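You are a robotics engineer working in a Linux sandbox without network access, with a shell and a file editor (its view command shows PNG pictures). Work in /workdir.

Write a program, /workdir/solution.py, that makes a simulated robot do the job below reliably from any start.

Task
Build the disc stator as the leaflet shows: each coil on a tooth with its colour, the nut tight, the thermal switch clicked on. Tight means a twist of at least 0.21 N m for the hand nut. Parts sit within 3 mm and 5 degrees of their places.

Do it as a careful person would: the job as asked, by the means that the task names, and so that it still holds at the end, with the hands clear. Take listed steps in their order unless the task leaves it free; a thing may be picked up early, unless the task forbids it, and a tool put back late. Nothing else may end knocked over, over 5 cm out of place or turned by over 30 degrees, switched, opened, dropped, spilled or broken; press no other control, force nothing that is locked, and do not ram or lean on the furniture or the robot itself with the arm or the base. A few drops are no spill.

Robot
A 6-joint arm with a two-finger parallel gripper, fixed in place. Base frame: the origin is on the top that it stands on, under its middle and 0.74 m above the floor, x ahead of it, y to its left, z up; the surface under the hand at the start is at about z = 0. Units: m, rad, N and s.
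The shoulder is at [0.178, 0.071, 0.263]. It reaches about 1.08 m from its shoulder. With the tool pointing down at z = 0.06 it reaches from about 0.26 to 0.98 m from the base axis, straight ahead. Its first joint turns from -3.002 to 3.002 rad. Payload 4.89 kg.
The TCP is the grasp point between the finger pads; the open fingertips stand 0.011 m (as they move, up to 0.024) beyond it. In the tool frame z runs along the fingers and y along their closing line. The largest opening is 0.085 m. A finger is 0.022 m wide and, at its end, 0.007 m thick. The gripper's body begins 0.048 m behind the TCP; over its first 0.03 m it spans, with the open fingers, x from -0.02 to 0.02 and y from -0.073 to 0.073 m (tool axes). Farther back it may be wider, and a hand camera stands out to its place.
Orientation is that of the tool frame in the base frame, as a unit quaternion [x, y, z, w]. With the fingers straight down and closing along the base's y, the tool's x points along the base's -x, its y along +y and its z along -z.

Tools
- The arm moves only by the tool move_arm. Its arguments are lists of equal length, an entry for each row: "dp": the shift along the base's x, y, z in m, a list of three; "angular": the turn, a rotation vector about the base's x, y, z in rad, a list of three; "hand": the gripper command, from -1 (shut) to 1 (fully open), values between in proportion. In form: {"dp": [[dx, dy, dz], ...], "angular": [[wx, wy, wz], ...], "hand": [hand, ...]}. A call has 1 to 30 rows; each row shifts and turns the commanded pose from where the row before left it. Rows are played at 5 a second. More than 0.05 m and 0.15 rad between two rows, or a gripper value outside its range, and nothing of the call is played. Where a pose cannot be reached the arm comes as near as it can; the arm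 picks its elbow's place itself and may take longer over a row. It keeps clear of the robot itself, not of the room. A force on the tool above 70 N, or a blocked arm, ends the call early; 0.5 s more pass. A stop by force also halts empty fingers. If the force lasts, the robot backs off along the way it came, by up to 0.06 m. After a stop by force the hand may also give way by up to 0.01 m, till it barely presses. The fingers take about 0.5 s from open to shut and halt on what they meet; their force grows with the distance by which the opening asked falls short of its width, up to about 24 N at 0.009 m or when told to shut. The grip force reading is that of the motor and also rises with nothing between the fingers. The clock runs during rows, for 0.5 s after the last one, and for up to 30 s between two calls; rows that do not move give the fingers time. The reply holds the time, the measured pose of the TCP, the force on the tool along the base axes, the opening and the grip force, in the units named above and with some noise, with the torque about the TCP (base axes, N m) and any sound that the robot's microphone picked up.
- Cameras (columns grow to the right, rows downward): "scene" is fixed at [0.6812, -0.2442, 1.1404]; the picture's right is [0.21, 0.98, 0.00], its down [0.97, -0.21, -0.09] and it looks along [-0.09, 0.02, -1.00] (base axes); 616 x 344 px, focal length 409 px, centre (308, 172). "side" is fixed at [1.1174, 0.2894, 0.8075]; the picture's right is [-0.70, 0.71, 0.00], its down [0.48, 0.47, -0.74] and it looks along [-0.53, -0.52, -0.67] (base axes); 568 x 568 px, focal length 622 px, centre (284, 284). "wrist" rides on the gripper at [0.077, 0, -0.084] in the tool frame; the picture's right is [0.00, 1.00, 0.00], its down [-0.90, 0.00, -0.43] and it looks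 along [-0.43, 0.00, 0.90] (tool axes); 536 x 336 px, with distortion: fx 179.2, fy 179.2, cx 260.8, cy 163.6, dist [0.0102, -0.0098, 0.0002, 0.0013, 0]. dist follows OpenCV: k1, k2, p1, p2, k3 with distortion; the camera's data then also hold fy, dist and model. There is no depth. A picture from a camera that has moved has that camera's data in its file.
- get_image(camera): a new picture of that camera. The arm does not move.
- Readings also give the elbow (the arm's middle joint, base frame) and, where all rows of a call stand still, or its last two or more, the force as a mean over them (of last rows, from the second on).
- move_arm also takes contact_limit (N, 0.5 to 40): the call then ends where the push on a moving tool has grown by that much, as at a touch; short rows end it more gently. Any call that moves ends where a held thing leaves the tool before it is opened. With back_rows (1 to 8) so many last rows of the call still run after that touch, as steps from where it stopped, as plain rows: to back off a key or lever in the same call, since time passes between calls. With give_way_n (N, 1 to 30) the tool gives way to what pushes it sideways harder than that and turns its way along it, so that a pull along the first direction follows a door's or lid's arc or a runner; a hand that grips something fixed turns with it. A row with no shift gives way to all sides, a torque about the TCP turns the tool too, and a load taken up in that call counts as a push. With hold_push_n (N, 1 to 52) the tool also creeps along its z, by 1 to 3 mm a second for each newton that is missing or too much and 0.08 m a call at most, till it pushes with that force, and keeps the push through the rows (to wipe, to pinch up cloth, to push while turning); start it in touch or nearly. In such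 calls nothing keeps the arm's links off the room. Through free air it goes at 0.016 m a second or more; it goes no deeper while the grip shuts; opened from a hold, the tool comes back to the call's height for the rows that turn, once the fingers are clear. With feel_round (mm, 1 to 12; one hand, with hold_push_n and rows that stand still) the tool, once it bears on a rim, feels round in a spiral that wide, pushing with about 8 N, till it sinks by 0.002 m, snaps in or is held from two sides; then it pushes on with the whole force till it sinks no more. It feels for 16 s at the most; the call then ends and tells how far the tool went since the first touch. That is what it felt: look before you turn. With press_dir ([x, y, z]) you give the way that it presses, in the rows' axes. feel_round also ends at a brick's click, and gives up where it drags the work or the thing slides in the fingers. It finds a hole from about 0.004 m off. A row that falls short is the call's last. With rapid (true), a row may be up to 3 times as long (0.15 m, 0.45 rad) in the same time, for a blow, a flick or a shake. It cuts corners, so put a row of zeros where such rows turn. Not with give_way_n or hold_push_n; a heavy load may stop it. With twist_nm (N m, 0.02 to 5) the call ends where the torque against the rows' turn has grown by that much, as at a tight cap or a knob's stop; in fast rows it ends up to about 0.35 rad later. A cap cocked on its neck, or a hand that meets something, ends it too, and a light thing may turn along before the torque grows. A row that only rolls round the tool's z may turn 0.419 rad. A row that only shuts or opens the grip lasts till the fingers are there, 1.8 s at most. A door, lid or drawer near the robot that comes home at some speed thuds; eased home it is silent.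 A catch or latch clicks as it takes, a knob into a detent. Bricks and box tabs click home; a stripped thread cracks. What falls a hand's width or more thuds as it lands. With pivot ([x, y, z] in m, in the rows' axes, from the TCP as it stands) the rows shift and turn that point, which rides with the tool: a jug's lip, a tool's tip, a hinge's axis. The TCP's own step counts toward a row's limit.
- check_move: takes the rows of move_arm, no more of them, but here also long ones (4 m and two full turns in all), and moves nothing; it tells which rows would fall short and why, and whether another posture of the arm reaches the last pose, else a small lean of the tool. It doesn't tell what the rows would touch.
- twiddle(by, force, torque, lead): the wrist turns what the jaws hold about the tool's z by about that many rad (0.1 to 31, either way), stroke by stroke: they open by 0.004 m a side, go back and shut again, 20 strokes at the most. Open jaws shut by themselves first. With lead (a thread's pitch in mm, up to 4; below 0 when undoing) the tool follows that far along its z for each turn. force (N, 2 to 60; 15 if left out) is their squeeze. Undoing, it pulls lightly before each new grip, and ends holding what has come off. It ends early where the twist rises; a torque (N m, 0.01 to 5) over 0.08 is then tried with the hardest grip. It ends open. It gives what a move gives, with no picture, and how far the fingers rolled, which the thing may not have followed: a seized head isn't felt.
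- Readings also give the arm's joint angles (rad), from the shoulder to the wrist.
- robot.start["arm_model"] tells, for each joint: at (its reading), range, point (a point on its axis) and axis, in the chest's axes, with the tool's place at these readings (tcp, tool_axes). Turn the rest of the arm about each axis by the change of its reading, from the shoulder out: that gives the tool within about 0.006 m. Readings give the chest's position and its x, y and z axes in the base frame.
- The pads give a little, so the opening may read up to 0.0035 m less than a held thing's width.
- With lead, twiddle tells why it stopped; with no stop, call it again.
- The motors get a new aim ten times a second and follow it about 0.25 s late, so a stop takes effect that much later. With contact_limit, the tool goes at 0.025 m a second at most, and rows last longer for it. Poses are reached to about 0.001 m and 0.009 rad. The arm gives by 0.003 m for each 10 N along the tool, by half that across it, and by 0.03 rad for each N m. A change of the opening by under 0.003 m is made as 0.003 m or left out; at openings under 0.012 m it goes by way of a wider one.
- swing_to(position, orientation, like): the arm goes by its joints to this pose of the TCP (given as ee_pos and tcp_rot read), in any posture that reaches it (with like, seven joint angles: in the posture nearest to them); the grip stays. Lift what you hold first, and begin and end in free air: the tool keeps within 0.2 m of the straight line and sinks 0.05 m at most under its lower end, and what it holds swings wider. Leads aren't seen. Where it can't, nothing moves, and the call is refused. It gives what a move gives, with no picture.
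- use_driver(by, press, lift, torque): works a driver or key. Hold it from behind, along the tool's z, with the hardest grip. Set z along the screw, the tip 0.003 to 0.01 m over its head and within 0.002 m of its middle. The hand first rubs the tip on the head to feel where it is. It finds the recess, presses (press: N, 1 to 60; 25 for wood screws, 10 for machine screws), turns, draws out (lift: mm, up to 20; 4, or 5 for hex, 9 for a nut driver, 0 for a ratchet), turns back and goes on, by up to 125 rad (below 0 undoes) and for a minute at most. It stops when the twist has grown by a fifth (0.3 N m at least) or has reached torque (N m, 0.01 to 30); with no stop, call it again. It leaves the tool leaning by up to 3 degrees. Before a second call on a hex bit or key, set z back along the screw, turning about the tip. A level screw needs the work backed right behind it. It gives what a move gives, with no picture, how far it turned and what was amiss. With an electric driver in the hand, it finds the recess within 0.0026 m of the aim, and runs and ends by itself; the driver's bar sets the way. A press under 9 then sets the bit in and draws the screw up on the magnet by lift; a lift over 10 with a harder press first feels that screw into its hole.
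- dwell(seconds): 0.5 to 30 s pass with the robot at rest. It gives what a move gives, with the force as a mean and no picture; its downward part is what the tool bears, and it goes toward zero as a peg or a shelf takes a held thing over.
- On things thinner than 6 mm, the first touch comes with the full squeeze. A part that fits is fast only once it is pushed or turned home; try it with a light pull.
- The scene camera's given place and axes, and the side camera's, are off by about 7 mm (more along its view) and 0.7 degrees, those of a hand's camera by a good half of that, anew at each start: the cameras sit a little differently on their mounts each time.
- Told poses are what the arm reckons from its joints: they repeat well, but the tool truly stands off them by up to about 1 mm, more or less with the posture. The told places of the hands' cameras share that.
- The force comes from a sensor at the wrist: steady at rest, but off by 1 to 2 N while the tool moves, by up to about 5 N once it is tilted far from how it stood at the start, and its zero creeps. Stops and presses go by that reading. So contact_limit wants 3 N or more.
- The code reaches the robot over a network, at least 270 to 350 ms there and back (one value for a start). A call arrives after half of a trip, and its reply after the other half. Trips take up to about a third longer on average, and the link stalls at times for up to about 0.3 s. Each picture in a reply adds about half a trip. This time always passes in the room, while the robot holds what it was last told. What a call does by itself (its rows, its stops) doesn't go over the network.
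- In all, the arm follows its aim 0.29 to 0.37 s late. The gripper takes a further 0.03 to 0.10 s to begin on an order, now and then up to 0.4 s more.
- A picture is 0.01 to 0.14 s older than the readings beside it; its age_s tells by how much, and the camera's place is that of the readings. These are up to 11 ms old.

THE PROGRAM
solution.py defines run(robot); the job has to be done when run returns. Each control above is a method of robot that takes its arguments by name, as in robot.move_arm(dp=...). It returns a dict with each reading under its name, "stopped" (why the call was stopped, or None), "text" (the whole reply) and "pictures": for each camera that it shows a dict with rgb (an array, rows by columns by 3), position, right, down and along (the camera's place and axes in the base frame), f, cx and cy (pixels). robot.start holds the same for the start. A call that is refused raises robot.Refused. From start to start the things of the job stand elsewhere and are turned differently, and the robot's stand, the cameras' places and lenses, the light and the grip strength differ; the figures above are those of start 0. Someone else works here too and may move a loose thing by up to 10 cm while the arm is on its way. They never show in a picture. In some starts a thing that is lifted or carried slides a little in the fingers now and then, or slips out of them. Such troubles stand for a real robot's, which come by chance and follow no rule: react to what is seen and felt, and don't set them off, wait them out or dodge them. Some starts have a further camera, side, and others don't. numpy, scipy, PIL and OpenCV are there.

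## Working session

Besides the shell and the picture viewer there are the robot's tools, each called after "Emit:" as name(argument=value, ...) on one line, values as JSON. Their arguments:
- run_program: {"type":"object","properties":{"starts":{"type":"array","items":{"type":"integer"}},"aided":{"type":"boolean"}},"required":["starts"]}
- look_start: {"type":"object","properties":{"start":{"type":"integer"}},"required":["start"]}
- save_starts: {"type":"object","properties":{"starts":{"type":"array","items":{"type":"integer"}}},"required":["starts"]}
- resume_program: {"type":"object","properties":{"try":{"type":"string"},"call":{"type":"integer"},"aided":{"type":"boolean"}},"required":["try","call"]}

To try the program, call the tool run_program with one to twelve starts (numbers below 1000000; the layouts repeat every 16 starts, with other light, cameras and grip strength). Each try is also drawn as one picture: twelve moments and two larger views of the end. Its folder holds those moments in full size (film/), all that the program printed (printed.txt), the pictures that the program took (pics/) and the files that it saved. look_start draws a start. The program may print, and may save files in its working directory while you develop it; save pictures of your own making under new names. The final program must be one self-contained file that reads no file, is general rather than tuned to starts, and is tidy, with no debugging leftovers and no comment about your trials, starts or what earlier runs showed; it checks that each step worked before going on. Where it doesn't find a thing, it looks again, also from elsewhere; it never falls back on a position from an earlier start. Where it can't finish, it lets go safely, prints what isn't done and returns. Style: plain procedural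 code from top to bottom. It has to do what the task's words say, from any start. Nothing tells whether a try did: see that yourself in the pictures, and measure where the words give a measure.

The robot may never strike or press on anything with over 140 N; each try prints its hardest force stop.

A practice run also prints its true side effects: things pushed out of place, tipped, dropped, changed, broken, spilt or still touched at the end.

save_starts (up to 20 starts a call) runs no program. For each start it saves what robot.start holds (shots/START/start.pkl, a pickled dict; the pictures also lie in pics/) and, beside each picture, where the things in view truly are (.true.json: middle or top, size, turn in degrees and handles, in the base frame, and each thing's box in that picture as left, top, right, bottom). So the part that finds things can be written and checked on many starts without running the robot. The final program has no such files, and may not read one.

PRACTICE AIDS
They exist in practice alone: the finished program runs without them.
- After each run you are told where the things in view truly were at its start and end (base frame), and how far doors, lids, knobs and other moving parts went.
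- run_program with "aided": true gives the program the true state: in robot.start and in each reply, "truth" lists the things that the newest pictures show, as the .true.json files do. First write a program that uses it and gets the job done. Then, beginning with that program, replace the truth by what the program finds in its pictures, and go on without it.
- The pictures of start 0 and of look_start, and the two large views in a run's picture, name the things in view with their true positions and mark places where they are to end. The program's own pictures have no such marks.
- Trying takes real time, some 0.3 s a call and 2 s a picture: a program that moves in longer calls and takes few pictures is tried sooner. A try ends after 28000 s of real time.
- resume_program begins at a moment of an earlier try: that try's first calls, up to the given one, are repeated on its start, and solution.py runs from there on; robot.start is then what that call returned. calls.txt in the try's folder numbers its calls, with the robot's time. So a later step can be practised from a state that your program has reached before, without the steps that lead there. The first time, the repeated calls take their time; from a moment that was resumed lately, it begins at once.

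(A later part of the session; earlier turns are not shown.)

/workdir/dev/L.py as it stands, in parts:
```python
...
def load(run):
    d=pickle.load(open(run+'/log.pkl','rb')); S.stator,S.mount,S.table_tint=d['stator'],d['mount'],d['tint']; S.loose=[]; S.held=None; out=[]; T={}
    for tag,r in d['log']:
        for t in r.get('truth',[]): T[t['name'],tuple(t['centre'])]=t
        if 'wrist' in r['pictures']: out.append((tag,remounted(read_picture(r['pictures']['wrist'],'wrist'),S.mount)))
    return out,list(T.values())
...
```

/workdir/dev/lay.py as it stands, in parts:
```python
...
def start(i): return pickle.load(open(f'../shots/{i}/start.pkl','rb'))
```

Emit:
run_program(starts=[112,113,114,115,116,117,118,119,120,121,122,123])

```text
start 112: the program ran to its end; ended at 963 s after 441 calls; force stops 0; side effects: none; picture: runs/045_start112/film.png
truly, at the start (base frame, m): red coil middle [0.402, -0.39, 0.012], turned 166.0 degrees; yellow coil middle [0.771, -0.341, 0.012], turned -168.0 degrees; blue coil middle [0.888, -0.392, 0.012], turned -116.0 degrees; red coil middle [0.628, -0.085, 0.012], turned 12.0 degrees; yellow coil middle [0.753, -0.058, 0.012], turned 89.0 degrees; blue coil middle [0.252, -0.207, 0.012], turned -111.0 degrees; red coil middle [0.849, -0.226, 0.012], turned -36.0 degrees; yellow coil middle [0.515, -0.026, 0.012], turned 21.0 degrees; blue coil middle [0.296, -0.385, 0.012], turned -3.0 degrees; centre bush middle [0.667, -0.296, 0.012], turned 52.0 degrees; connection board middle [0.165, -0.376, 0.009], turned 15.0 degrees; hand nut middle [0.297, -0.123, 0.008], turned -142.0 degrees; thermal switch middle [0.756, -0.273, 0.008], turned -2.0 degrees; leaflet middle [0.484, -0.557, 0.133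], turned -179.0 degrees; scrap tray middle [-0.025, -0.285, 0.015], turned -180.0 degrees
truly, at the end (base frame, m): red coil middle [0.523, -0.204, 0.034], turned 30.0 degrees; yellow coil middle [0.509, -0.282, 0.034], turned -50.0 degrees; blue coil middle [0.431, -0.282, 0.034], turned -130.0 degrees; red coil middle [0.417, -0.204, 0.034], turned 150.0 degrees; yellow coil middle [0.491, -0.177, 0.034], turned 70.0 degrees; blue coil middle [0.53, -0.245, 0.034], turned -11.0 degrees; red coil middle [0.47, -0.296, 0.034], turned -90.0 degrees; yellow coil middle [0.41, -0.246, 0.034], turned -170.0 degrees; blue coil middle [0.449, -0.177, 0.034], turned 110.0 degrees; centre bush middle [0.47, -0.235, 0.034], turned 6.0 degrees; connection board middle [0.47, -0.235, 0.055], turned 104.0 degrees; hand nut middle [0.47, -0.235, 0.072], turned 152.0 degrees; thermal switch middle [0.47, -0.135, 0.035], turned -179.0 degrees; leaflet middle [0.484, -0.557, 0.133], turned -179.0 degrees
The stator is built.

start 113: the program ran to its end; ended at 951 s after 436 calls; force stops 0; side effects: none; picture: runs/045_start113/film.png
truly, at the start (base frame, m): red coil middle [0.356, -0.377, 0.012], turned -86.0 degrees; yellow coil middle [0.679, -0.384, 0.012], turned -119.0 degrees; blue coil middle [0.844, -0.336, 0.012], turned 136.0 degrees; red coil middle [0.708, -0.247, 0.012], turned -162.0 degrees; yellow coil middle [0.758, -0.086, 0.012], turned -92.0 degrees; blue coil middle [0.464, -0.043, 0.012], turned 111.0 degrees; red coil middle [0.966, -0.168, 0.012], turned 43.0 degrees; yellow coil middle [0.237, -0.345, 0.012], turned 141.0 degrees; blue coil middle [0.274, -0.223, 0.012], turned 145.0 degrees; centre bush middle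 [0.762, -0.33, 0.012], turned -105.0 degrees; connection board middle [0.347, -0.114, 0.009], turned -110.0 degrees; hand nut middle [0.158, -0.255, 0.008], turned 4.0 degrees; thermal switch middle [0.831, -0.238, 0.008], turned 147.0 degrees
truly, at the end (base frame, m): red coil middle [0.52, -0.296, 0.034], turned -90.0 degrees; yellow coil middle [0.46, -0.246, 0.034], turned -170.0 degrees; blue coil middle [0.58, -0.246, 0.034], turned -10.0 degrees; red coil middle [0.573, -0.205, 0.034], turned 30.0 degrees; yellow coil middle [0.559, -0.282, 0.034], turned -50.0 degrees; blue coil middle [0.5, -0.178, 0.034], turned 110.0 degrees; red coil middle [0.468, -0.204, 0.034], turned 150.0 degrees; yellow coil middle [0.541, -0.178, 0.034], turned 70.0 degrees; blue coil middle [0.48, -0.281, 0.034], turned -130.0 degrees; centre bush middle [0.52, -0.235, 0.034], turned -60.0 degrees; connection board middle [0.52, -0.235, 0.055], turned -111.0 degrees; hand nut middle [0.52, -0.235, 0.072], turned 32.0 degrees; thermal switch middle [0.52, -0.135, 0.035], turned 180.0 degrees; leaflet middle [0.529, -0.546, 0.133], turned -177.0 degrees
Trying again: the fingers did not close on the red coil.
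The stator is built.

start 114: the program ran to its end; ended at 880 s after 432 calls; force stops 0; side effects: none; picture: runs/045_start114/film.png
truly, at the start (base frame, m): red coil middle [0.185, -0.254, 0.012], turned 9.0 degrees; yellow coil middle [0.946, -0.461, 0.012], turned -7.0 degrees; blue coil middle [0.805, -0.288, 0.012], turned 50.0 degrees; red coil middle [0.584, -0.11, 0.012], turned 30.0 degrees; yellow coil middle [0.764, -0.183, 0.012], turned 22.0 degrees; blue coil middle [0.475, -0.063, 0.012], turned -130.0 degrees; red coil middle [0.843, -0.399, 0.012], turned -120.0 degrees; yellow coil middle [0.187, -0.446, 0.012], turned -109.0 degrees; blue coil middle [0.242, -0.165, 0.012], turned -6.0 degrees; centre bush middle [0.894, -0.267, 0.012], turned -65.0 degrees; connection board middle [0.339, -0.361, 0.009], turned -115.0 degrees; hand nut middle [0.234, -0.356, 0.008], turned -94.0 degrees; thermal switch middle [0.761, -0.401, 0.008], turned 16.0 degrees
truly, at the end (base frame, m): red coil middle [0.573, -0.255, 0.034], turned 30.0 degrees; yellow coil middle [0.559, -0.332, 0.034], turned -50.0 degrees; blue coil middle [0.58, -0.296, 0.034], turned -10.0 degrees; red coil middle [0.52, -0.346, 0.034], turned -90.0 degrees; yellow coil middle [0.541, -0.228, 0.034], turned 70.0 degrees; blue coil middle [0.481, -0.332, 0.034], turned -130.0 degrees; red coil middle [0.467, -0.255, 0.034], turned 150.0 degrees; yellow coil middle [0.46, -0.296, 0.034], turned -170.0 degrees; blue coil middle [0.499, -0.227, 0.034], turned 110.0 degrees; centre bush middle [0.521, -0.285, 0.034], turned -155.0 degrees; connection board middle [0.52, -0.285, 0.055], turned -71.0 degrees; hand nut middle [0.52, -0.285, 0.072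], turned -116.0 degrees; thermal switch middle [0.52, -0.185, 0.035], turned 180.0 degrees; leaflet middle [0.581, -0.599, 0.133], turned -176.0 degrees
The stator is built.

start 115: the program ran to its end; ended at 833 s after 392 calls; force stops 0; side effects: none; picture: runs/045_start115/film.png
truly, at the start (base frame, m): red coil middle [0.629, -0.411, 0.012], turned 104.0 degrees; yellow coil middle [0.842, -0.3, 0.012], turned 98.0 degrees; blue coil middle [0.717, -0.338, 0.012], turned 29.0 degrees; red coil middle [0.919, -0.431, 0.012], turned -147.0 degrees; yellow coil middle [0.735, -0.023, 0.012], turned 87.0 degrees; blue coil middle [0.167, -0.442, 0.012], turned 41.0 degrees; red coil middle [0.723, -0.159, 0.012], turned 50.0 degrees; yellow coil middle [0.327, -0.253, 0.012], turned -92.0 degrees; blue coil middle [0.342, -0.147, 0.012], turned -147.0 degrees; centre bush middle [0.988, -0.294, 0.012], turned 74.0 degrees; connection board middle [0.318, -0.395, 0.009], turned -169.0 degrees; hand nut middle [0.447, -0.427, 0.008], turned -129.0 degrees; thermal switch middle [0.723, -0.268, 0.008], turned 160.0 degrees; leaflet middle [0.585, -0.575, 0.133], turned 176.0 degrees
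truly, at the end (base frame, m): red coil middle [0.573, -0.255, 0.034], turned 30.0 degrees; yellow coil middle [0.56, -0.331, 0.034], turned -50.0 degrees; blue coil middle [0.481, -0.331, 0.034], turned -130.0 degrees; red coil middle [0.52, -0.346, 0.034], turned -90.0 degrees; yellow coil middle [0.46, -0.296, 0.034], turned -170.0 degrees; blue coil middle [0.58, -0.296, 0.034], turned -10.0 degrees; red coil middle [0.468, -0.254, 0.034], turned 150.0 degrees; yellow coil middle [0.54, -0.228, 0.034], turned 70.0 degrees; blue coil middle [0.499, -0.227, 0.034], turned 110.0 degrees; centre bush middle [0.52, -0.285, 0.034], turned 29.0 degrees; connection board middle [0.52, -0.285, 0.055], turned -123.0 degrees; hand nut middle [0.52, -0.285, 0.072], turned -148.0 degrees; thermal switch middle [0.52, -0.185, 0.035], turned 179.0 degrees; leaflet middle [0.585, -0.575, 0.133], turned 176.0 degrees
The stator is built.

start 116: the program ran to its end; ended at 2 s after 2 calls; force stops 0; side effects: none; picture: runs/045_start116/film.png
truly, at the start (base frame, m): red coil middle [0.139, -0.457, 0.012], turned 41.0 degrees; yellow coil middle [0.37, -0.9, 0.012], turned 80.0 degrees; blue coil middle [0.152, -0.67, 0.012], turned -25.0 degrees; red coil middle [0.425, -0.765, 0.012], turned -177.0 degrees; yellow coil middle [0.468, -0.937, 0.012], turned 2.0 degrees; blue coil middle [0.285, -0.378, 0.012], turned -63.0 degrees; red coil middle [0.542, -0.754, 0.012], turned -127.0 degrees; yellow coil middle [0.025, -0.438, 0.012], turned 52.0 degrees; blue coil middle [0.344, -0.441, 0.012], turned 3.0 degrees; centre bush middle [0.679, -0.613, 0.012], turned 137.0 degrees; connection board middle [0.08, -0.52, 0.009], turned 136.0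 degrees; hand nut middle [0.258, -0.474, 0.008], turned 98.0 degrees; thermal switch middle [0.263, -0.804, 0.008], turned 165.0 degrees; scrap tray middle [-0.078, -0.325, 0.015], turned 135.0 degrees; brush guard middle [-0.219, -0.148, 0.104], turned 135.0 degrees; new carbon brush middle [0.019, -0.26, 0.029], turned 135.0 degrees
truly, at the end (base frame, m): red coil middle [0.139, -0.457, 0.012], turned 41.0 degrees; yellow coil middle [0.37, -0.9, 0.012], turned 80.0 degrees; blue coil middle [0.152, -0.67, 0.012], turned -25.0 degrees; red coil middle [0.425, -0.765, 0.012], turned -177.0 degrees; yellow coil middle [0.468, -0.937, 0.012], turned 2.0 degrees; blue coil middle [0.285, -0.378, 0.012], turned -63.0 degrees; red coil middle [0.542, -0.754, 0.012], turned -127.0 degrees; yellow coil middle [0.025, -0.438, 0.012], turned 52.0 degrees; blue coil middle [0.344, -0.441, 0.012], turned 3.0 degrees; centre bush middle [0.679, -0.613, 0.012], turned 137.0 degrees; connection board middle [0.08, -0.52, 0.009], turned 136.0 degrees; hand nut middle [0.258, -0.474, 0.008], turned 98.0 degrees; thermal switch middle [0.263, -0.804, 0.008], turned 165.0 degrees; scrap tray middle [-0.078, -0.325, 0.015], turned 135.0 degrees; brush guard middle [-0.219, -0.148, 0.104], turned 135.0 degrees; new carbon brush middle [0.019, -0.26, 0.029], turned 135.0 degrees
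Stopped: the arm found no way into the posture that it needs. Not done: red coil, yellow coil, blue coil, centre bush, connection board, hand nut, thermal switch.

start 117: the program ran to its end; ended at 919 s after 418 calls; force stops 0; side effects: none; picture: runs/045_start117/film.png
truly, at the start (base frame, m): red coil middle [0.353, -0.439, 0.012], turned 61.0 degrees; yellow coil middle [0.433, -0.132, 0.012], turned 109.0 degrees; blue coil middle [0.725, -0.318, 0.012], turned 30.0 degrees; red coil middle [0.7, -0.208, 0.012], turned 56.0 degrees; yellow coil middle [0.618, -0.259, 0.012], turned 68.0 degrees; blue coil middle [0.358, -0.123, 0.012], turned -95.0 degrees; red coil middle [0.596, -0.402, 0.012], turned 137.0 degrees; yellow coil middle [0.196, -0.118, 0.012], turned 20.0 degrees; blue coil middle [0.104, -0.293, 0.012], turned 67.0 degrees; centre bush middle [0.427, -0.441, 0.012], turned 158.0 degrees; connection board middle [0.233, -0.3, 0.009], turned 170.0 degrees; hand nut middle [0.149, -0.518, 0.008], turned 109.0 degrees; thermal switch middle [0.855, -0.402, 0.008], turned -175.0 degrees; leaflet middle [0.484, -0.592, 0.133], turned -179.0 degrees
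truly, at the end (base frame, m): red coil middle [0.473, -0.255, 0.034], turned 30.0 degrees; yellow coil middle [0.441, -0.227, 0.034], turned 70.0 degrees; blue coil middle [0.48, -0.295, 0.034], turned -10.0 degrees; red coil middle [0.367, -0.255, 0.034], turned 150.0 degrees; yellow coil middle [0.46, -0.332, 0.034], turned -50.0 degrees; blue coil middle [0.381, -0.331, 0.034], turned -130.0 degrees; red coil middle [0.42, -0.346, 0.034], turned -90.0 degrees; yellow coil middle [0.36, -0.296, 0.034], turned -170.0 degrees; blue coil middle [0.4, -0.228, 0.034], turned 110.0 degrees; centre bush middle [0.42, -0.285, 0.034], turned -112.0 degrees; connection board middle [0.42, -0.285, 0.055], turned -145.0 degrees; hand nut middle [0.42, -0.285, 0.072], turned -159.0 degrees; thermal switch middle [0.42, -0.185, 0.035], turned -180.0 degrees; leaflet middle [0.484, -0.592, 0.133], turned -179.0 degrees
The stator is built.

start 118: the program ran to its end; ended at 952 s after 451 calls; force stops 0; side effects: none; picture: runs/045_start118/film.png
truly, at the start (base frame, m): red coil middle [0.523, -0.36, 0.012], turned -86.0 degrees; yellow coil middle [0.953, -0.229, 0.012], turned -13.0 degrees; blue coil middle [0.681, -0.173, 0.012], turned -2.0 degrees; red coil middle [0.794, -0.304, 0.012], turned -135.0 degrees; yellow coil middle [0.653, -0.237, 0.012], turned 88.0 degrees; blue coil middle [0.293, -0.101, 0.012], turned 49.0 degrees; red coil middle [0.803, -0.112, 0.012], turned -11.0 degrees; yellow coil middle [0.513, -0.033, 0.012], turned -107.0 degrees; blue coil middle [0.447, -0.383, 0.012], turned -123.0 degrees; centre bush middle [0.771, -0.405, 0.012], turned -164.0 degrees; connection board middle [0.207, -0.402,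 0.009], turned 18.0 degrees; hand nut middle [0.166, -0.134, 0.008], turned 176.0 degrees; thermal switch middle [0.656, -0.414, 0.008], turned 130.0 degrees; leaflet middle [0.505, -0.552, 0.133], turned 177.0 degrees; scrap tray middle [-0.025, -0.285, 0.015], turned -180.0 degrees
truly, at the end (base frame, m): red coil middle [0.418, -0.204, 0.034], turned 150.0 degrees; yellow coil middle [0.491, -0.177, 0.034], turned 70.0 degrees; blue coil middle [0.53, -0.246, 0.034], turned -10.0 degrees; red coil middle [0.47, -0.295, 0.034], turned -90.0 degrees; yellow coil middle [0.41, -0.246, 0.034], turned -170.0 degrees; blue coil middle [0.45, -0.177, 0.034], turned 110.0 degrees; red coil middle [0.522, -0.204, 0.034], turned 30.0 degrees; yellow coil middle [0.51, -0.281, 0.034], turned -50.0 degrees; blue coil middle [0.431, -0.282, 0.034], turned -130.0 degrees; centre bush middle [0.47, -0.235, 0.034], turned 106.0 degrees; connection board middle [0.47, -0.234, 0.055], turned 153.0 degrees; hand nut middle [0.47, -0.235, 0.072], turned 111.0 degrees; thermal switch middle [0.47, -0.135, 0.035], turned 180.0 degrees; leaflet middle [0.505, -0.552, 0.133], turned 177.0 degrees
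Trying again: the fingers did not close on the red coil.
The stator is built.

start 119: the program ran to its end; ended at 5434 s after 1081 calls; force stops 0; side effects: none; picture: runs/045_start119/film.png
truly, at the start (base frame, m): red coil middle [0.253, -0.217, 0.012], turned 159.0 degrees; yellow coil middle [0.413, -0.644, 0.012], turned 147.0 degrees; blue coil middle [0.262, -0.697, 0.012], turned 114.0 degrees; red coil middle [0.568, -0.677, 0.012], turned 180.0 degrees; yellow coil middle [0.407, -0.525, 0.012], turned -38.0 degrees; blue coil middle [0.281, -0.361, 0.012], turned -134.0 degrees; red coil middle [0.47, -0.819, 0.012], turned -159.0 degrees; yellow coil middle [-0.195, -0.375, 0.012], turned 89.0 degrees; blue coil middle [0.092, -0.61, 0.012], turned 2.0 degrees; centre bush middle [0.351, -0.419, 0.012], turned 35.0 degrees; connection board middle [-0.042, -0.442, 0.009], turned -131.0 degrees; hand nut middle [-0.006, -0.255, 0.008], turned -130.0 degrees; thermal switch middle [0.323, -0.589, 0.008], turned -143.0 degrees
truly, at the end (base frame, m): red coil middle [0.123, -0.542, 0.034], turned -135.0 degrees; yellow coil middle [0.116, -0.464, 0.034], turned 145.0 degrees; blue coil middle [0.262, -0.697, 0.012], turned 114.0 degrees; red coil middle [0.225, -0.515, 0.034], turned -15.0 degrees; yellow coil middle [0.221, -0.474, 0.034], turned 25.0 degrees; blue coil middle [0.281, -0.361, 0.012], turned -134.0 degrees; red coil middle [0.151, -0.439, 0.034], turned 105.0 degrees; yellow coil middle [-0.189, -0.439, 0.012], turned 81.0 degrees; blue coil middle [0.092, -0.61, 0.012], turned 2.0 degrees; centre bush middle [0.351, -0.419, 0.012], turned 35.0 degrees; connection board middle [-0.042, -0.442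, 0.009], turned -131.0 degrees; hand nut middle [-0.006, -0.255, 0.008], turned -130.0 degrees; thermal switch middle [0.323, -0.589, 0.008], turned -143.0 degrees; leaflet middle [-0.045, -0.749, 0.133], turned 147.0 degrees; scrap tray middle [-0.219, -0.184, 0.015], turned 135.0 degrees; new carbon brush middle [-0.161, -0.08, 0.029], turned 135.0 degrees
Trying again: the fingers did not close on the yellow coil.
Trying again: a yellow coil lies out of reach.
Trying again: the yellow coil is not as it was seen before.
Trying again: a yellow coil lies out of reach.
Trying again: a yellow coil lies out of reach.
Trying again: a yellow coil lies out of reach.
Trying again: a yellow coil lies out of reach.
Trying again: a yellow coil lies out of reach.
Trying again: a yellow coil lies out of reach.
Trying again: a yellow coil lies out of reach.
Trying again: a yellow coil lies out of reach.
Trying again: a yellow coil lies out of reach.
Trying again: a yellow coil lies out of reach.
Trying again: a yellow coil lies out of reach.
Stopped: the yellow coil could not be fitted. Not done: yellow coil, blue coil, centre bush, connection board, hand nut, thermal switch.

start 120: the program ran to its end; ended at 867 s after 411 calls; force stops 0; side effects: none; picture: runs/045_start120/film.png
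truly, at the start (base frame, m): red coil middle [0.57, -0.06, 0.012], turned -131.0 degrees; yellow coil middle [0.538, -0.433, 0.012], turned -1.0 degrees; blue coil middle [0.779, -0.129, 0.012], turned 147.0 degrees; red coil middle [0.635, -0.428, 0.012], turned 89.0 degrees; yellow coil middle [0.93, -0.312, 0.012], turned -30.0 degrees; blue coil middle [0.176, -0.492, 0.012], turned 147.0 degrees; red coil middle [0.829, -0.32, 0.012], turned 123.0 degrees; yellow coil middle [0.283, -0.054, 0.012], turned -16.0 degrees; blue coil middle [0.323, -0.386, 0.012], turned -8.0 degrees; centre bush middle [0.835, -0.515, 0.012], turned -111.0 degrees; connection board middle [0.361, -0.175, 0.009], turned 74.0 degrees; hand nut middle [0.151, -0.405, 0.008], turned 133.0 degrees; thermal switch middle [0.838, -0.126, 0.008], turned -5.0 degrees
truly, at the end (base frame, m): red coil middle [0.521, -0.346, 0.034], turned -90.0 degrees; yellow coil middle [0.46, -0.295, 0.034], turned -170.0 degrees; blue coil middle [0.58, -0.296, 0.034], turned -10.0 degrees; red coil middle [0.573, -0.255, 0.034], turned 30.0 degrees; yellow coil middle [0.56, -0.331, 0.034], turned -50.0 degrees; blue coil middle [0.499, -0.228, 0.034], turned 110.0 degrees; red coil middle [0.467, -0.254, 0.034], turned 150.0 degrees; yellow coil middle [0.541, -0.227, 0.034], turned 70.0 degrees; blue coil middle [0.481, -0.331, 0.034], turned -130.0 degrees; centre bush middle [0.52, -0.285, 0.034], turned -43.0 degrees; connection board middle [0.521, -0.285, 0.055], turned 74.0 degrees; hand nut middle [0.52, -0.285, 0.072], turned 165.0 degrees; thermal switch middle [0.52, -0.185, 0.035], turned -180.0 degrees; leaflet middle [0.519, -0.596, 0.133], turned -178.0 degrees
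The stator is built.

start 121: the program ran to its end; ended at 873 s after 423 calls; force stops 0; side effects: none; picture: runs/045_start121/film.png
truly, at the start (base frame, m): red coil middle [0.238, -0.229, 0.012], turned 167.0 degrees; yellow coil middle [0.705, -0.365, 0.012], turned -34.0 degrees; blue coil middle [0.921, -0.257, 0.012], turned 149.0 degrees; red coil middle [0.686, -0.158, 0.012], turned -23.0 degrees; yellow coil middle [0.78, -0.154, 0.012], turned 106.0 degrees; blue coil middle [0.497, -0.422, 0.012], turned -17.0 degrees; red coil middle [0.522, -0.111, 0.012], turned 40.0 degrees; yellow coil middle [0.413, -0.076, 0.012], turned 141.0 degrees; blue coil middle [0.17, -0.498, 0.012], turned -179.0 degrees; centre bush middle [0.623, -0.422, 0.012], turned -76.0 degrees; connection board middle [0.3, -0.327, 0.009], turned 89.0 degrees; hand nut middle [0.394, -0.415, 0.008], turned -84.0 degrees; thermal switch middle [0.794, -0.243, 0.008], turned 20.0 degrees
truly, at the end (base frame, m): red coil middle [0.573, -0.254, 0.034], turned 31.0 degrees; yellow coil middle [0.541, -0.228, 0.034], turned 70.0 degrees; blue coil middle [0.481, -0.331, 0.034], turned -129.0 degrees; red coil middle [0.467, -0.254, 0.034], turned 150.0 degrees; yellow coil middle [0.56, -0.332, 0.034], turned -50.0 degrees; blue coil middle [0.58, -0.295, 0.034], turned -10.0 degrees; red coil middle [0.521, -0.345, 0.034], turned -90.0 degrees; yellow coil middle [0.46, -0.295, 0.034], turned -170.0 degrees; blue coil middle [0.499, -0.227, 0.034], turned 110.0 degrees; centre bush middle [0.52, -0.285, 0.034], turned 14.0 degrees; connection board middle [0.52, -0.285, 0.055], turned 89.0 degrees; hand nut middle [0.52, -0.285, 0.072],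 turned -58.0 degrees; thermal switch middle [0.52, -0.185, 0.035], turned 180.0 degrees; leaflet middle [0.491, -0.586, 0.133], turned 179.0 degrees
Trying again: the fingers did not close on the blue coil.
The stator is built.

start 122: the program ran to its end; ended at 972 s after 466 calls; force stops 0; side effects: none; picture: runs/045_start122/film.png
truly, at the start (base frame, m): red coil middle [0.482, -0.436, 0.012], turned 172.0 degrees; yellow coil middle [0.748, -0.139, 0.012], turned 89.0 degrees; blue coil middle [0.949, -0.39, 0.012], turned 142.0 degrees; red coil middle [0.93, -0.062, 0.012], turned -161.0 degrees; yellow coil middle [0.934, -0.213, 0.012], turned -122.0 degrees; blue coil middle [0.492, -0.147, 0.012], turned 13.0 degrees; red coil middle [0.567, -0.454, 0.012], turned 32.0 degrees; yellow coil middle [0.593, -0.116, 0.012], turned 1.0 degrees; blue coil middle [0.295, -0.271, 0.012], turned -121.0 degrees; centre bush middle [0.775, -0.29, 0.012], turned -116.0 degrees; connection board middle [0.254, -0.492, 0.009], turned 15.0 degrees; hand nut middle [0.301, -0.168, 0.008], turned 115.0 degrees; thermal switch middle [0.735, -0.052, 0.008], turned -177.0 degrees
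truly, at the end (base frame, m): red coil middle [0.57, -0.346, 0.034], turned -90.0 degrees; yellow coil middle [0.609, -0.331, 0.034], turned -50.0 degrees; blue coil middle [0.63, -0.295, 0.034], turned -10.0 degrees; red coil middle [0.517, -0.254, 0.034], turned 150.0 degrees; yellow coil middle [0.51, -0.295, 0.034], turned -170.0 degrees; blue coil middle [0.549, -0.227, 0.034], turned 110.0 degrees; red coil middle [0.623, -0.254, 0.034], turned 30.0 degrees; yellow coil middle [0.591, -0.227, 0.034], turned 70.0 degrees; blue coil middle [0.531, -0.332, 0.034], turned -130.0 degrees; centre bush middle [0.57, -0.284, 0.034], turned -72.0 degrees; connection board middle [0.57, -0.285, 0.055], turned 150.0 degrees; hand nut middle [0.57, -0.285, 0.072], turned 140.0 degrees; thermal switch middle [0.57, -0.185, 0.035], turned 179.0 degrees; leaflet middle [0.584, -0.607, 0.133], turned 178.0 degrees
Trying again: the blue coil slipped out of the fingers.
Trying again: the blue coil slipped out of the fingers.
The stator is built.

start 123: the program ran to its end; ended at 1058 s after 487 calls; force stops 0; side effects: none; picture: runs/045_start123/film.png
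truly, at the start (base frame, m): red coil middle [0.415, -0.416, 0.012], turned 177.0 degrees; yellow coil middle [0.602, -0.421, 0.012], turned 83.0 degrees; blue coil middle [0.643, -0.229, 0.012], turned 47.0 degrees; red coil middle [0.732, -0.107, 0.012], turned 153.0 degrees; yellow coil middle [0.462, -0.088, 0.012], turned -158.0 degrees; blue coil middle [0.259, -0.148, 0.012], turned 111.0 degrees; red coil middle [0.884, -0.456, 0.012], turned 169.0 degrees; yellow coil middle [0.31, -0.235, 0.012], turned 81.0 degrees; blue coil middle [0.126, -0.426, 0.012], turned -70.0 degrees; centre bush middle [0.704, -0.309, 0.012], turned -11.0 degrees; connection board middle [0.158, -0.263, 0.009], turned -70.0 degrees; hand nut middle [0.206, -0.455, 0.008], turned -68.0 degrees; thermal switch middle [0.712, -0.444, 0.008], turned -38.0 degrees
truly, at the end (base frame, m): red coil middle [0.523, -0.254, 0.034], turned 30.0 degrees; yellow coil middle [0.491, -0.227, 0.034], turned 70.0 degrees; blue coil middle [0.531, -0.296, 0.034], turned -10.0 degrees; red coil middle [0.471, -0.345, 0.034], turned -90.0 degrees; yellow coil middle [0.509, -0.332, 0.034], turned -50.0 degrees; blue coil middle [0.432, -0.332, 0.034], turned -130.0 degrees; red coil middle [0.417, -0.254, 0.034], turned 149.0 degrees; yellow coil middle [0.41, -0.295, 0.034], turned -170.0 degrees; blue coil middle [0.449, -0.227, 0.034], turned 110.0 degrees; centre bush middle [0.471, -0.285, 0.034], turned -101.0 degrees; connection board middle [0.47, -0.285, 0.055], turned -25.0 degrees; hand nut middle [0.47, -0.285, 0.072], turned -45.0 degrees; thermal switch middle [0.47, -0.185, 0.035], turned -180.0 degrees; leaflet middle [0.466, -0.591, 0.133], turned -178.0 degrees
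The stator is built.
```

```bash
cd /workdir; cat runs/045_start116/calls.txt runs/045_start116/log.txt; grep -n -v -E 'seated|hint|examine' runs/045_start119/log.txt | cut -c1-210 | sed -n 22,62p
```

```text
1 1.4 s move_arm
31:204 c107 p24 grip red coil 0.0439 [-0.0008 -0.0003 0.0001]
32:214 c111 p24 down red coil [0.4209 -0.3289 0.012] 0.02233 [0.0005 -0.0005 -0.0001]
33:219 c116 p25 parts ((yellow [0.4066 -0.5255 0.012] 0.78) (centre [0.3497 -0.419 0.012] 1) (blue c [0.2815 -0.361 0.012] 0.95) (red co [0.4211 -0.3291 0.012] 0.94))
34:229 c121 p26 follow red coil [0.4208 -0.3293 0.012] [-0.0003 -0.0002 0.] -1.708e-06 1
35:236 c124 p26 grip red coil 0.0439 [-0.0001 0.0002 -0.0001]
36:240 c127 p27 held red coil [0.0067 0.3058 -0.5917] 0.65
37:247 c130 p27 lower red coil [0.0855 0.18 0.1019] (0.1 0.1 1.9)
44:261 c143 p30 follow yellow coil [0.4071 -0.5247 0.012] [0.0005 0.0008 0.] -0.0269 0.9875
45:268 c146 p30 grip yellow coil 0.0439 [-0.0003 0.0001 0.]
46:274 c149 p31 held yellow coil [-0.0062 -0.0261 0.0427] 0.5875
47:278 c150 p31 lower yellow coil [-0.3757 -0.7441 0.0996] (-0.1 0.4 0.7)
51:289 c160 p33 follow yellow coil [0.4134 -0.6435 0.012] [0.0001 0.0001 0.] 0.001075 1
52:299 c165 p33 grip yellow coil 0.0439 [-0.0006 0.0008 0.0008]
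53:304 c168 p34 held yellow coil [-0.0425 0.044 -0.7508] 0.8625
54:310 c171 p34 lower yellow coil [0.0561 -0.9528 -0.098] (0 0.4 0.4)
58:316 c177 p35 shift yellow coil [-0.1946 -0.3742 0.012] 1 0.7254 0.9599 0.053
59:322 c180 p36 follow yellow coil [-0.1947 -0.3747 0.012] [-0.0001 -0.0006 0.] -0.009525 1
60:326 c182 p36 grip yellow coil 0.0673 [0.0188 -0.0184 0.0191]
62:328 c188 p40 SETBACK the fingers did not close on the yellow coil
66:355 c191 p41 ways ((-1 (33.6 34.53 35.1)) (1 (34.56 37.84 38.03)))
67:355 c191 p41 SETBACK a yellow coil lies out of reach
71:357 c195 p43 parts ((hand n [-0.0058 -0.2546 0.008] 1) (connec [-0.0425 -0.4417 0.009] 0.71) (yellow [-0.1968 -0.4284 0.0053] 0.57))
72:357 c196 p44 parts ((connec [-0.0425 -0.4417 0.009] 0.71) (yellow [-0.1968 -0.4284 0.0053] 0.57))
73:357 c197 p45 parts ((connec [-0.0425 -0.4417 0.009] 0.71) (yellow [-0.1968 -0.4284 0.0053] 0.57))
74:357 c198 p46 parts ((connec [-0.0425 -0.4417 0.009] 0.71) (yellow [-0.1968 -0.4284 0.0053] 0.57))
75:371 c201 p47 parts ((hand n [-0.0058 -0.2546 0.008] 1) (connec [-0.0425 -0.4417 0.009] 0.71) (blue c [0.2815 -0.361 0.012] 0.95))
76:385 c205 p48 parts ((hand n [-0.0058 -0.2546 0.008] 1) (yellow [-0.1968 -0.4284 0.0053] 0.57) (connec [-0.0423 -0.4418 0.009] 0.74))
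77:397 c208 p49 parts ((blue c [0.2616 -0.6974 0.012] 0.98) (therma [0.323 -0.5892 0.0073] 1.2) (connec [-0.0423 -0.4418 0.009] 0.74) (blue c [0.0928 -0.61 0.012] 0.96))
78:406 c211 p50 parts ((blue c [0.2616 -0.6974 0.012] 0.98) (therma [0.323 -0.5892 0.0073] 1.2) (blue c [0.0928 -0.61 0.012] 0.96))
79:414 c214 p51 parts ((blue c [0.2616 -0.6974 0.012] 0.98) (centre [0.3497 -0.419 0.012] 1) (therma [0.323 -0.5892 0.0073] 1.2))
80:422 c217 p52 parts ((hand n [-0.0058 -0.2546 0.008] 1) (blue c [0.2616 -0.6974 0.012] 0.98) (therma [0.323 -0.5892 0.0073] 1.2) (blue c [0.2815 -0.361 0.012] 0.95) (connec [-0.0423 -0.4418 0.009] 0.74) (blue
81:422 c218 p53 parts ((hand n [-0.0058 -0.2546 0.008] 1) (yellow [-0.1968 -0.4284 0.0053] 0.57) (connec [-0.0423 -0.4418 0.009] 0.74))
84:422 c219 p54 parts ((yellow [-0.1968 -0.4284 0.0053] 0.57) (connec [-0.0423 -0.4418 0.009] 0.74))
89:450 c229 p58 parts ((yellow [-0.1968 -0.4284 0.0053] 0.57) (connec [-0.0423 -0.4421 0.009] 1))
94:494 c239 p62 parts ((yellow [-0.1968 -0.4284 0.0053] 0.57) (connec [-0.0423 -0.4423 0.009] 1))
99:494 c239 p62 route 1e+06 [-0.2676 -0.5175 0.083]
100:494 c240 p62 short row 4, 5, 6, 7, 8, 9, 10, 11, 12, 13, 14 (row 4: the arm would meet the robot's body; short by 0.029 m and 0.262 rad; no clear posture reaches the las
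101:494 c240 p62 route 1e+06 [-0.1749 -0.536 0.083]
102:494 c241 p62 short row 4, 5, 6, 7, 8, 9, 10 (row 4: the arm would meet the robot's body; short by 0.014 m and 0.105 rad; another posture of the arm reaches the last pose
103:494 c241 p62 route 1e+06 [-0.2075 -0.5425 0.083]
104:494 c242 p62 short row 4, 5, 6, 7, 8, 9, 10, 11 (row 4: the arm would meet the robot's body; short by 0.026 m and 0.192 rad; another posture of the arm reaches the last 
```

Emit:
save_starts(starts=[116,39])

```text
shots/116: start.pkl, pics/000_scene.true.json, pics/000_wrist.true.json, pics/000_side.true.json
shots/39: start.pkl, pics/000_scene.true.json, pics/000_wrist.true.json, pics/000_side.true.json
```

View /workdir/runs/045_start119/film.png

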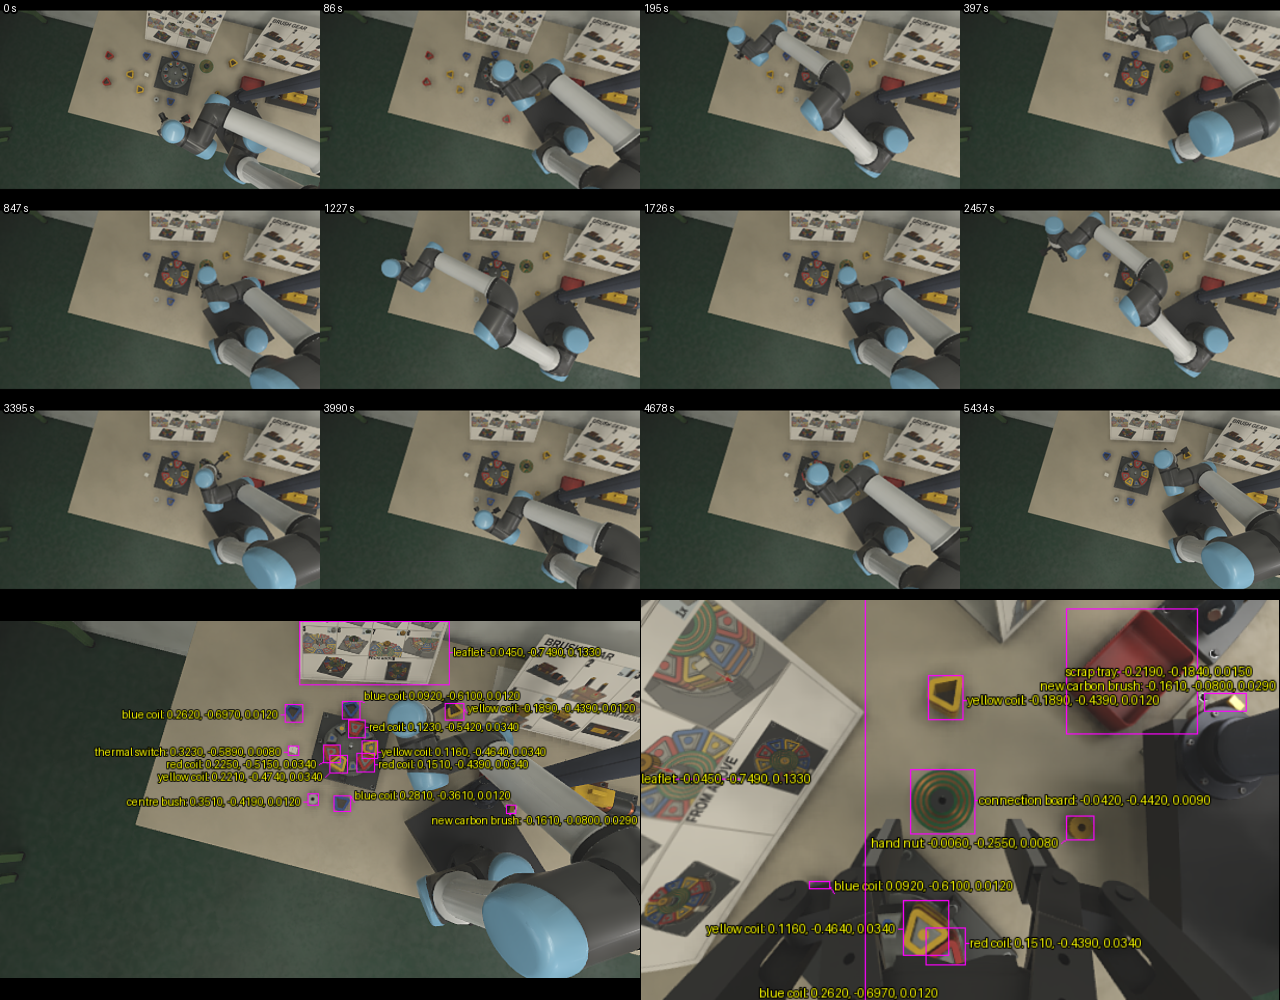

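```bash
cd /workdir && awk '$1>=760 && $1<=1230' runs/045_start119/log.txt | grep -v -E 'seated|hint|parts' | cut -c1-150 | awk '/short/{s++; next} {if(s) print "   (short x" s ")"; s=0; print}' | uniq -f3 | head -60; sed -n 61,65p runs/045_start119/log.txt | cut -c1-200; python3 -c "
import pickle
for s in (116,39):
    d=pickle.load(open(f'shots/{s}/start.pkl','rb')); print(s,d['ee_pos'],d['tcp_rot'],d['joint angles'],d['elbow'])
print(d['arm_model'])
"; grep -c 'route 1e' runs/04[45]*/log.txt runs/03[78]*/log.txt | grep -v ':0'
```

```text
1065 c356 p98 ways ((-1 (6.175 6.281 6.454)) (1 (6.231 6.866 7.574)))
1065 c356 p98 SETBACK a yellow coil lies out of reach
1166 c394 p114 examine yellow coil [-0.0561 -0.4361 0.0687] ([-0.1248 -0.4344 0.0537] [0.3458 0.9319 0.1097]) 0.25 (True False False False)
328 c188 p40 examine yellow coil [-0.1947 -0.3747 0.012] ([-0.1968 -0.4284 0.0053] [-0.1425 -0.933 -0.3303]) 0.5677 (True True True True)
328 c188 p40 SETBACK the fingers did not close on the yellow coil
355 c191 p41 seated yellow coil [-0.2726 -0.6233 0.] 0.9875 True
355 c191 p41 seated yellow coil [0. 0. 0.] 0 False
355 c191 p41 seated yellow coil [-0.382 0.1032 0.] 0.95 True
116 [-0.0955, -0.3763, 0.378] [0.0, 1.0, 0.0, 0.0] [1.515, -1.642, 0.0, 1.487, -0.155, 1.571, 1.515] [0.029, -0.4231, 0.233]
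39 [-0.0627, -0.3832, 0.378] [0.0, 1.0, 0.0, 0.0] [1.6, -1.644, 0.0, 1.503, -0.141, 1.571, 1.6] [0.066, -0.4239, 0.232]
{'at': [1.60082, -1.64393, 0.0, 1.50203, -0.14155, 1.57027, 1.60099], 'range': [[-2.96706, 2.96706], [-1.65806, 1.95477], [0.0, 0.0], [0.03491, 2.86234], [-1.15192, 4.76475], [-2.96706, 2.96706], [-3.05433, 3.05433]], 'point': [[0.06, 0.0, 0.0], [-0.0779, -0.0041, 0.0], [-0.0779, -0.0041, 0.0], [0.0657, -0.4239, -0.031], [0.0674, -0.4793, 0.357], [-0.0595, -0.4831, 0.357], [-0.0626, -0.3831, 0.2571]], 'axis': [[0.0, 0.0, 1.0], [-0.9995, -0.0301, 0.0], [0.0, 0.0, 0.0], [-0.9995, -0.0301, 0.0], [0.9995, 0.0301, 0.0], [0.0301, -0.9995, -0.0003], [-0.0005, 0.0003, -1.0]], 'slides': [False, False, False, False, False, False, False], 'tcp': [-0.0627, -0.3831, 0.115], 'tool_axes': [[-1.0, 0.0001, 0.0005], [0.0001, 1.0, 0.0003], [-0.0005, 0.0003, -1.0]]}
runs/045_start119/log.txt:24
runs/037_start84/log.txt:2
```

```bash
cd /workdir && python3 -c "
import cv2,numpy as np
ims=[]
for s in (116,39):
    row=[cv2.imread(f'shots/{s}/pics/000_{c}.png') for c in ('scene','side')]
    ims.append(np.hstack([cv2.resize(i,(int(i.shape[1]*400/i.shape[0]),400)) for i in row]))
w=min(i.shape[1] for i in ims); cv2.imwrite('tmp/m.png',np.vstack([i[:,:w] for i in ims]))"
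```

```text
(no output)
```

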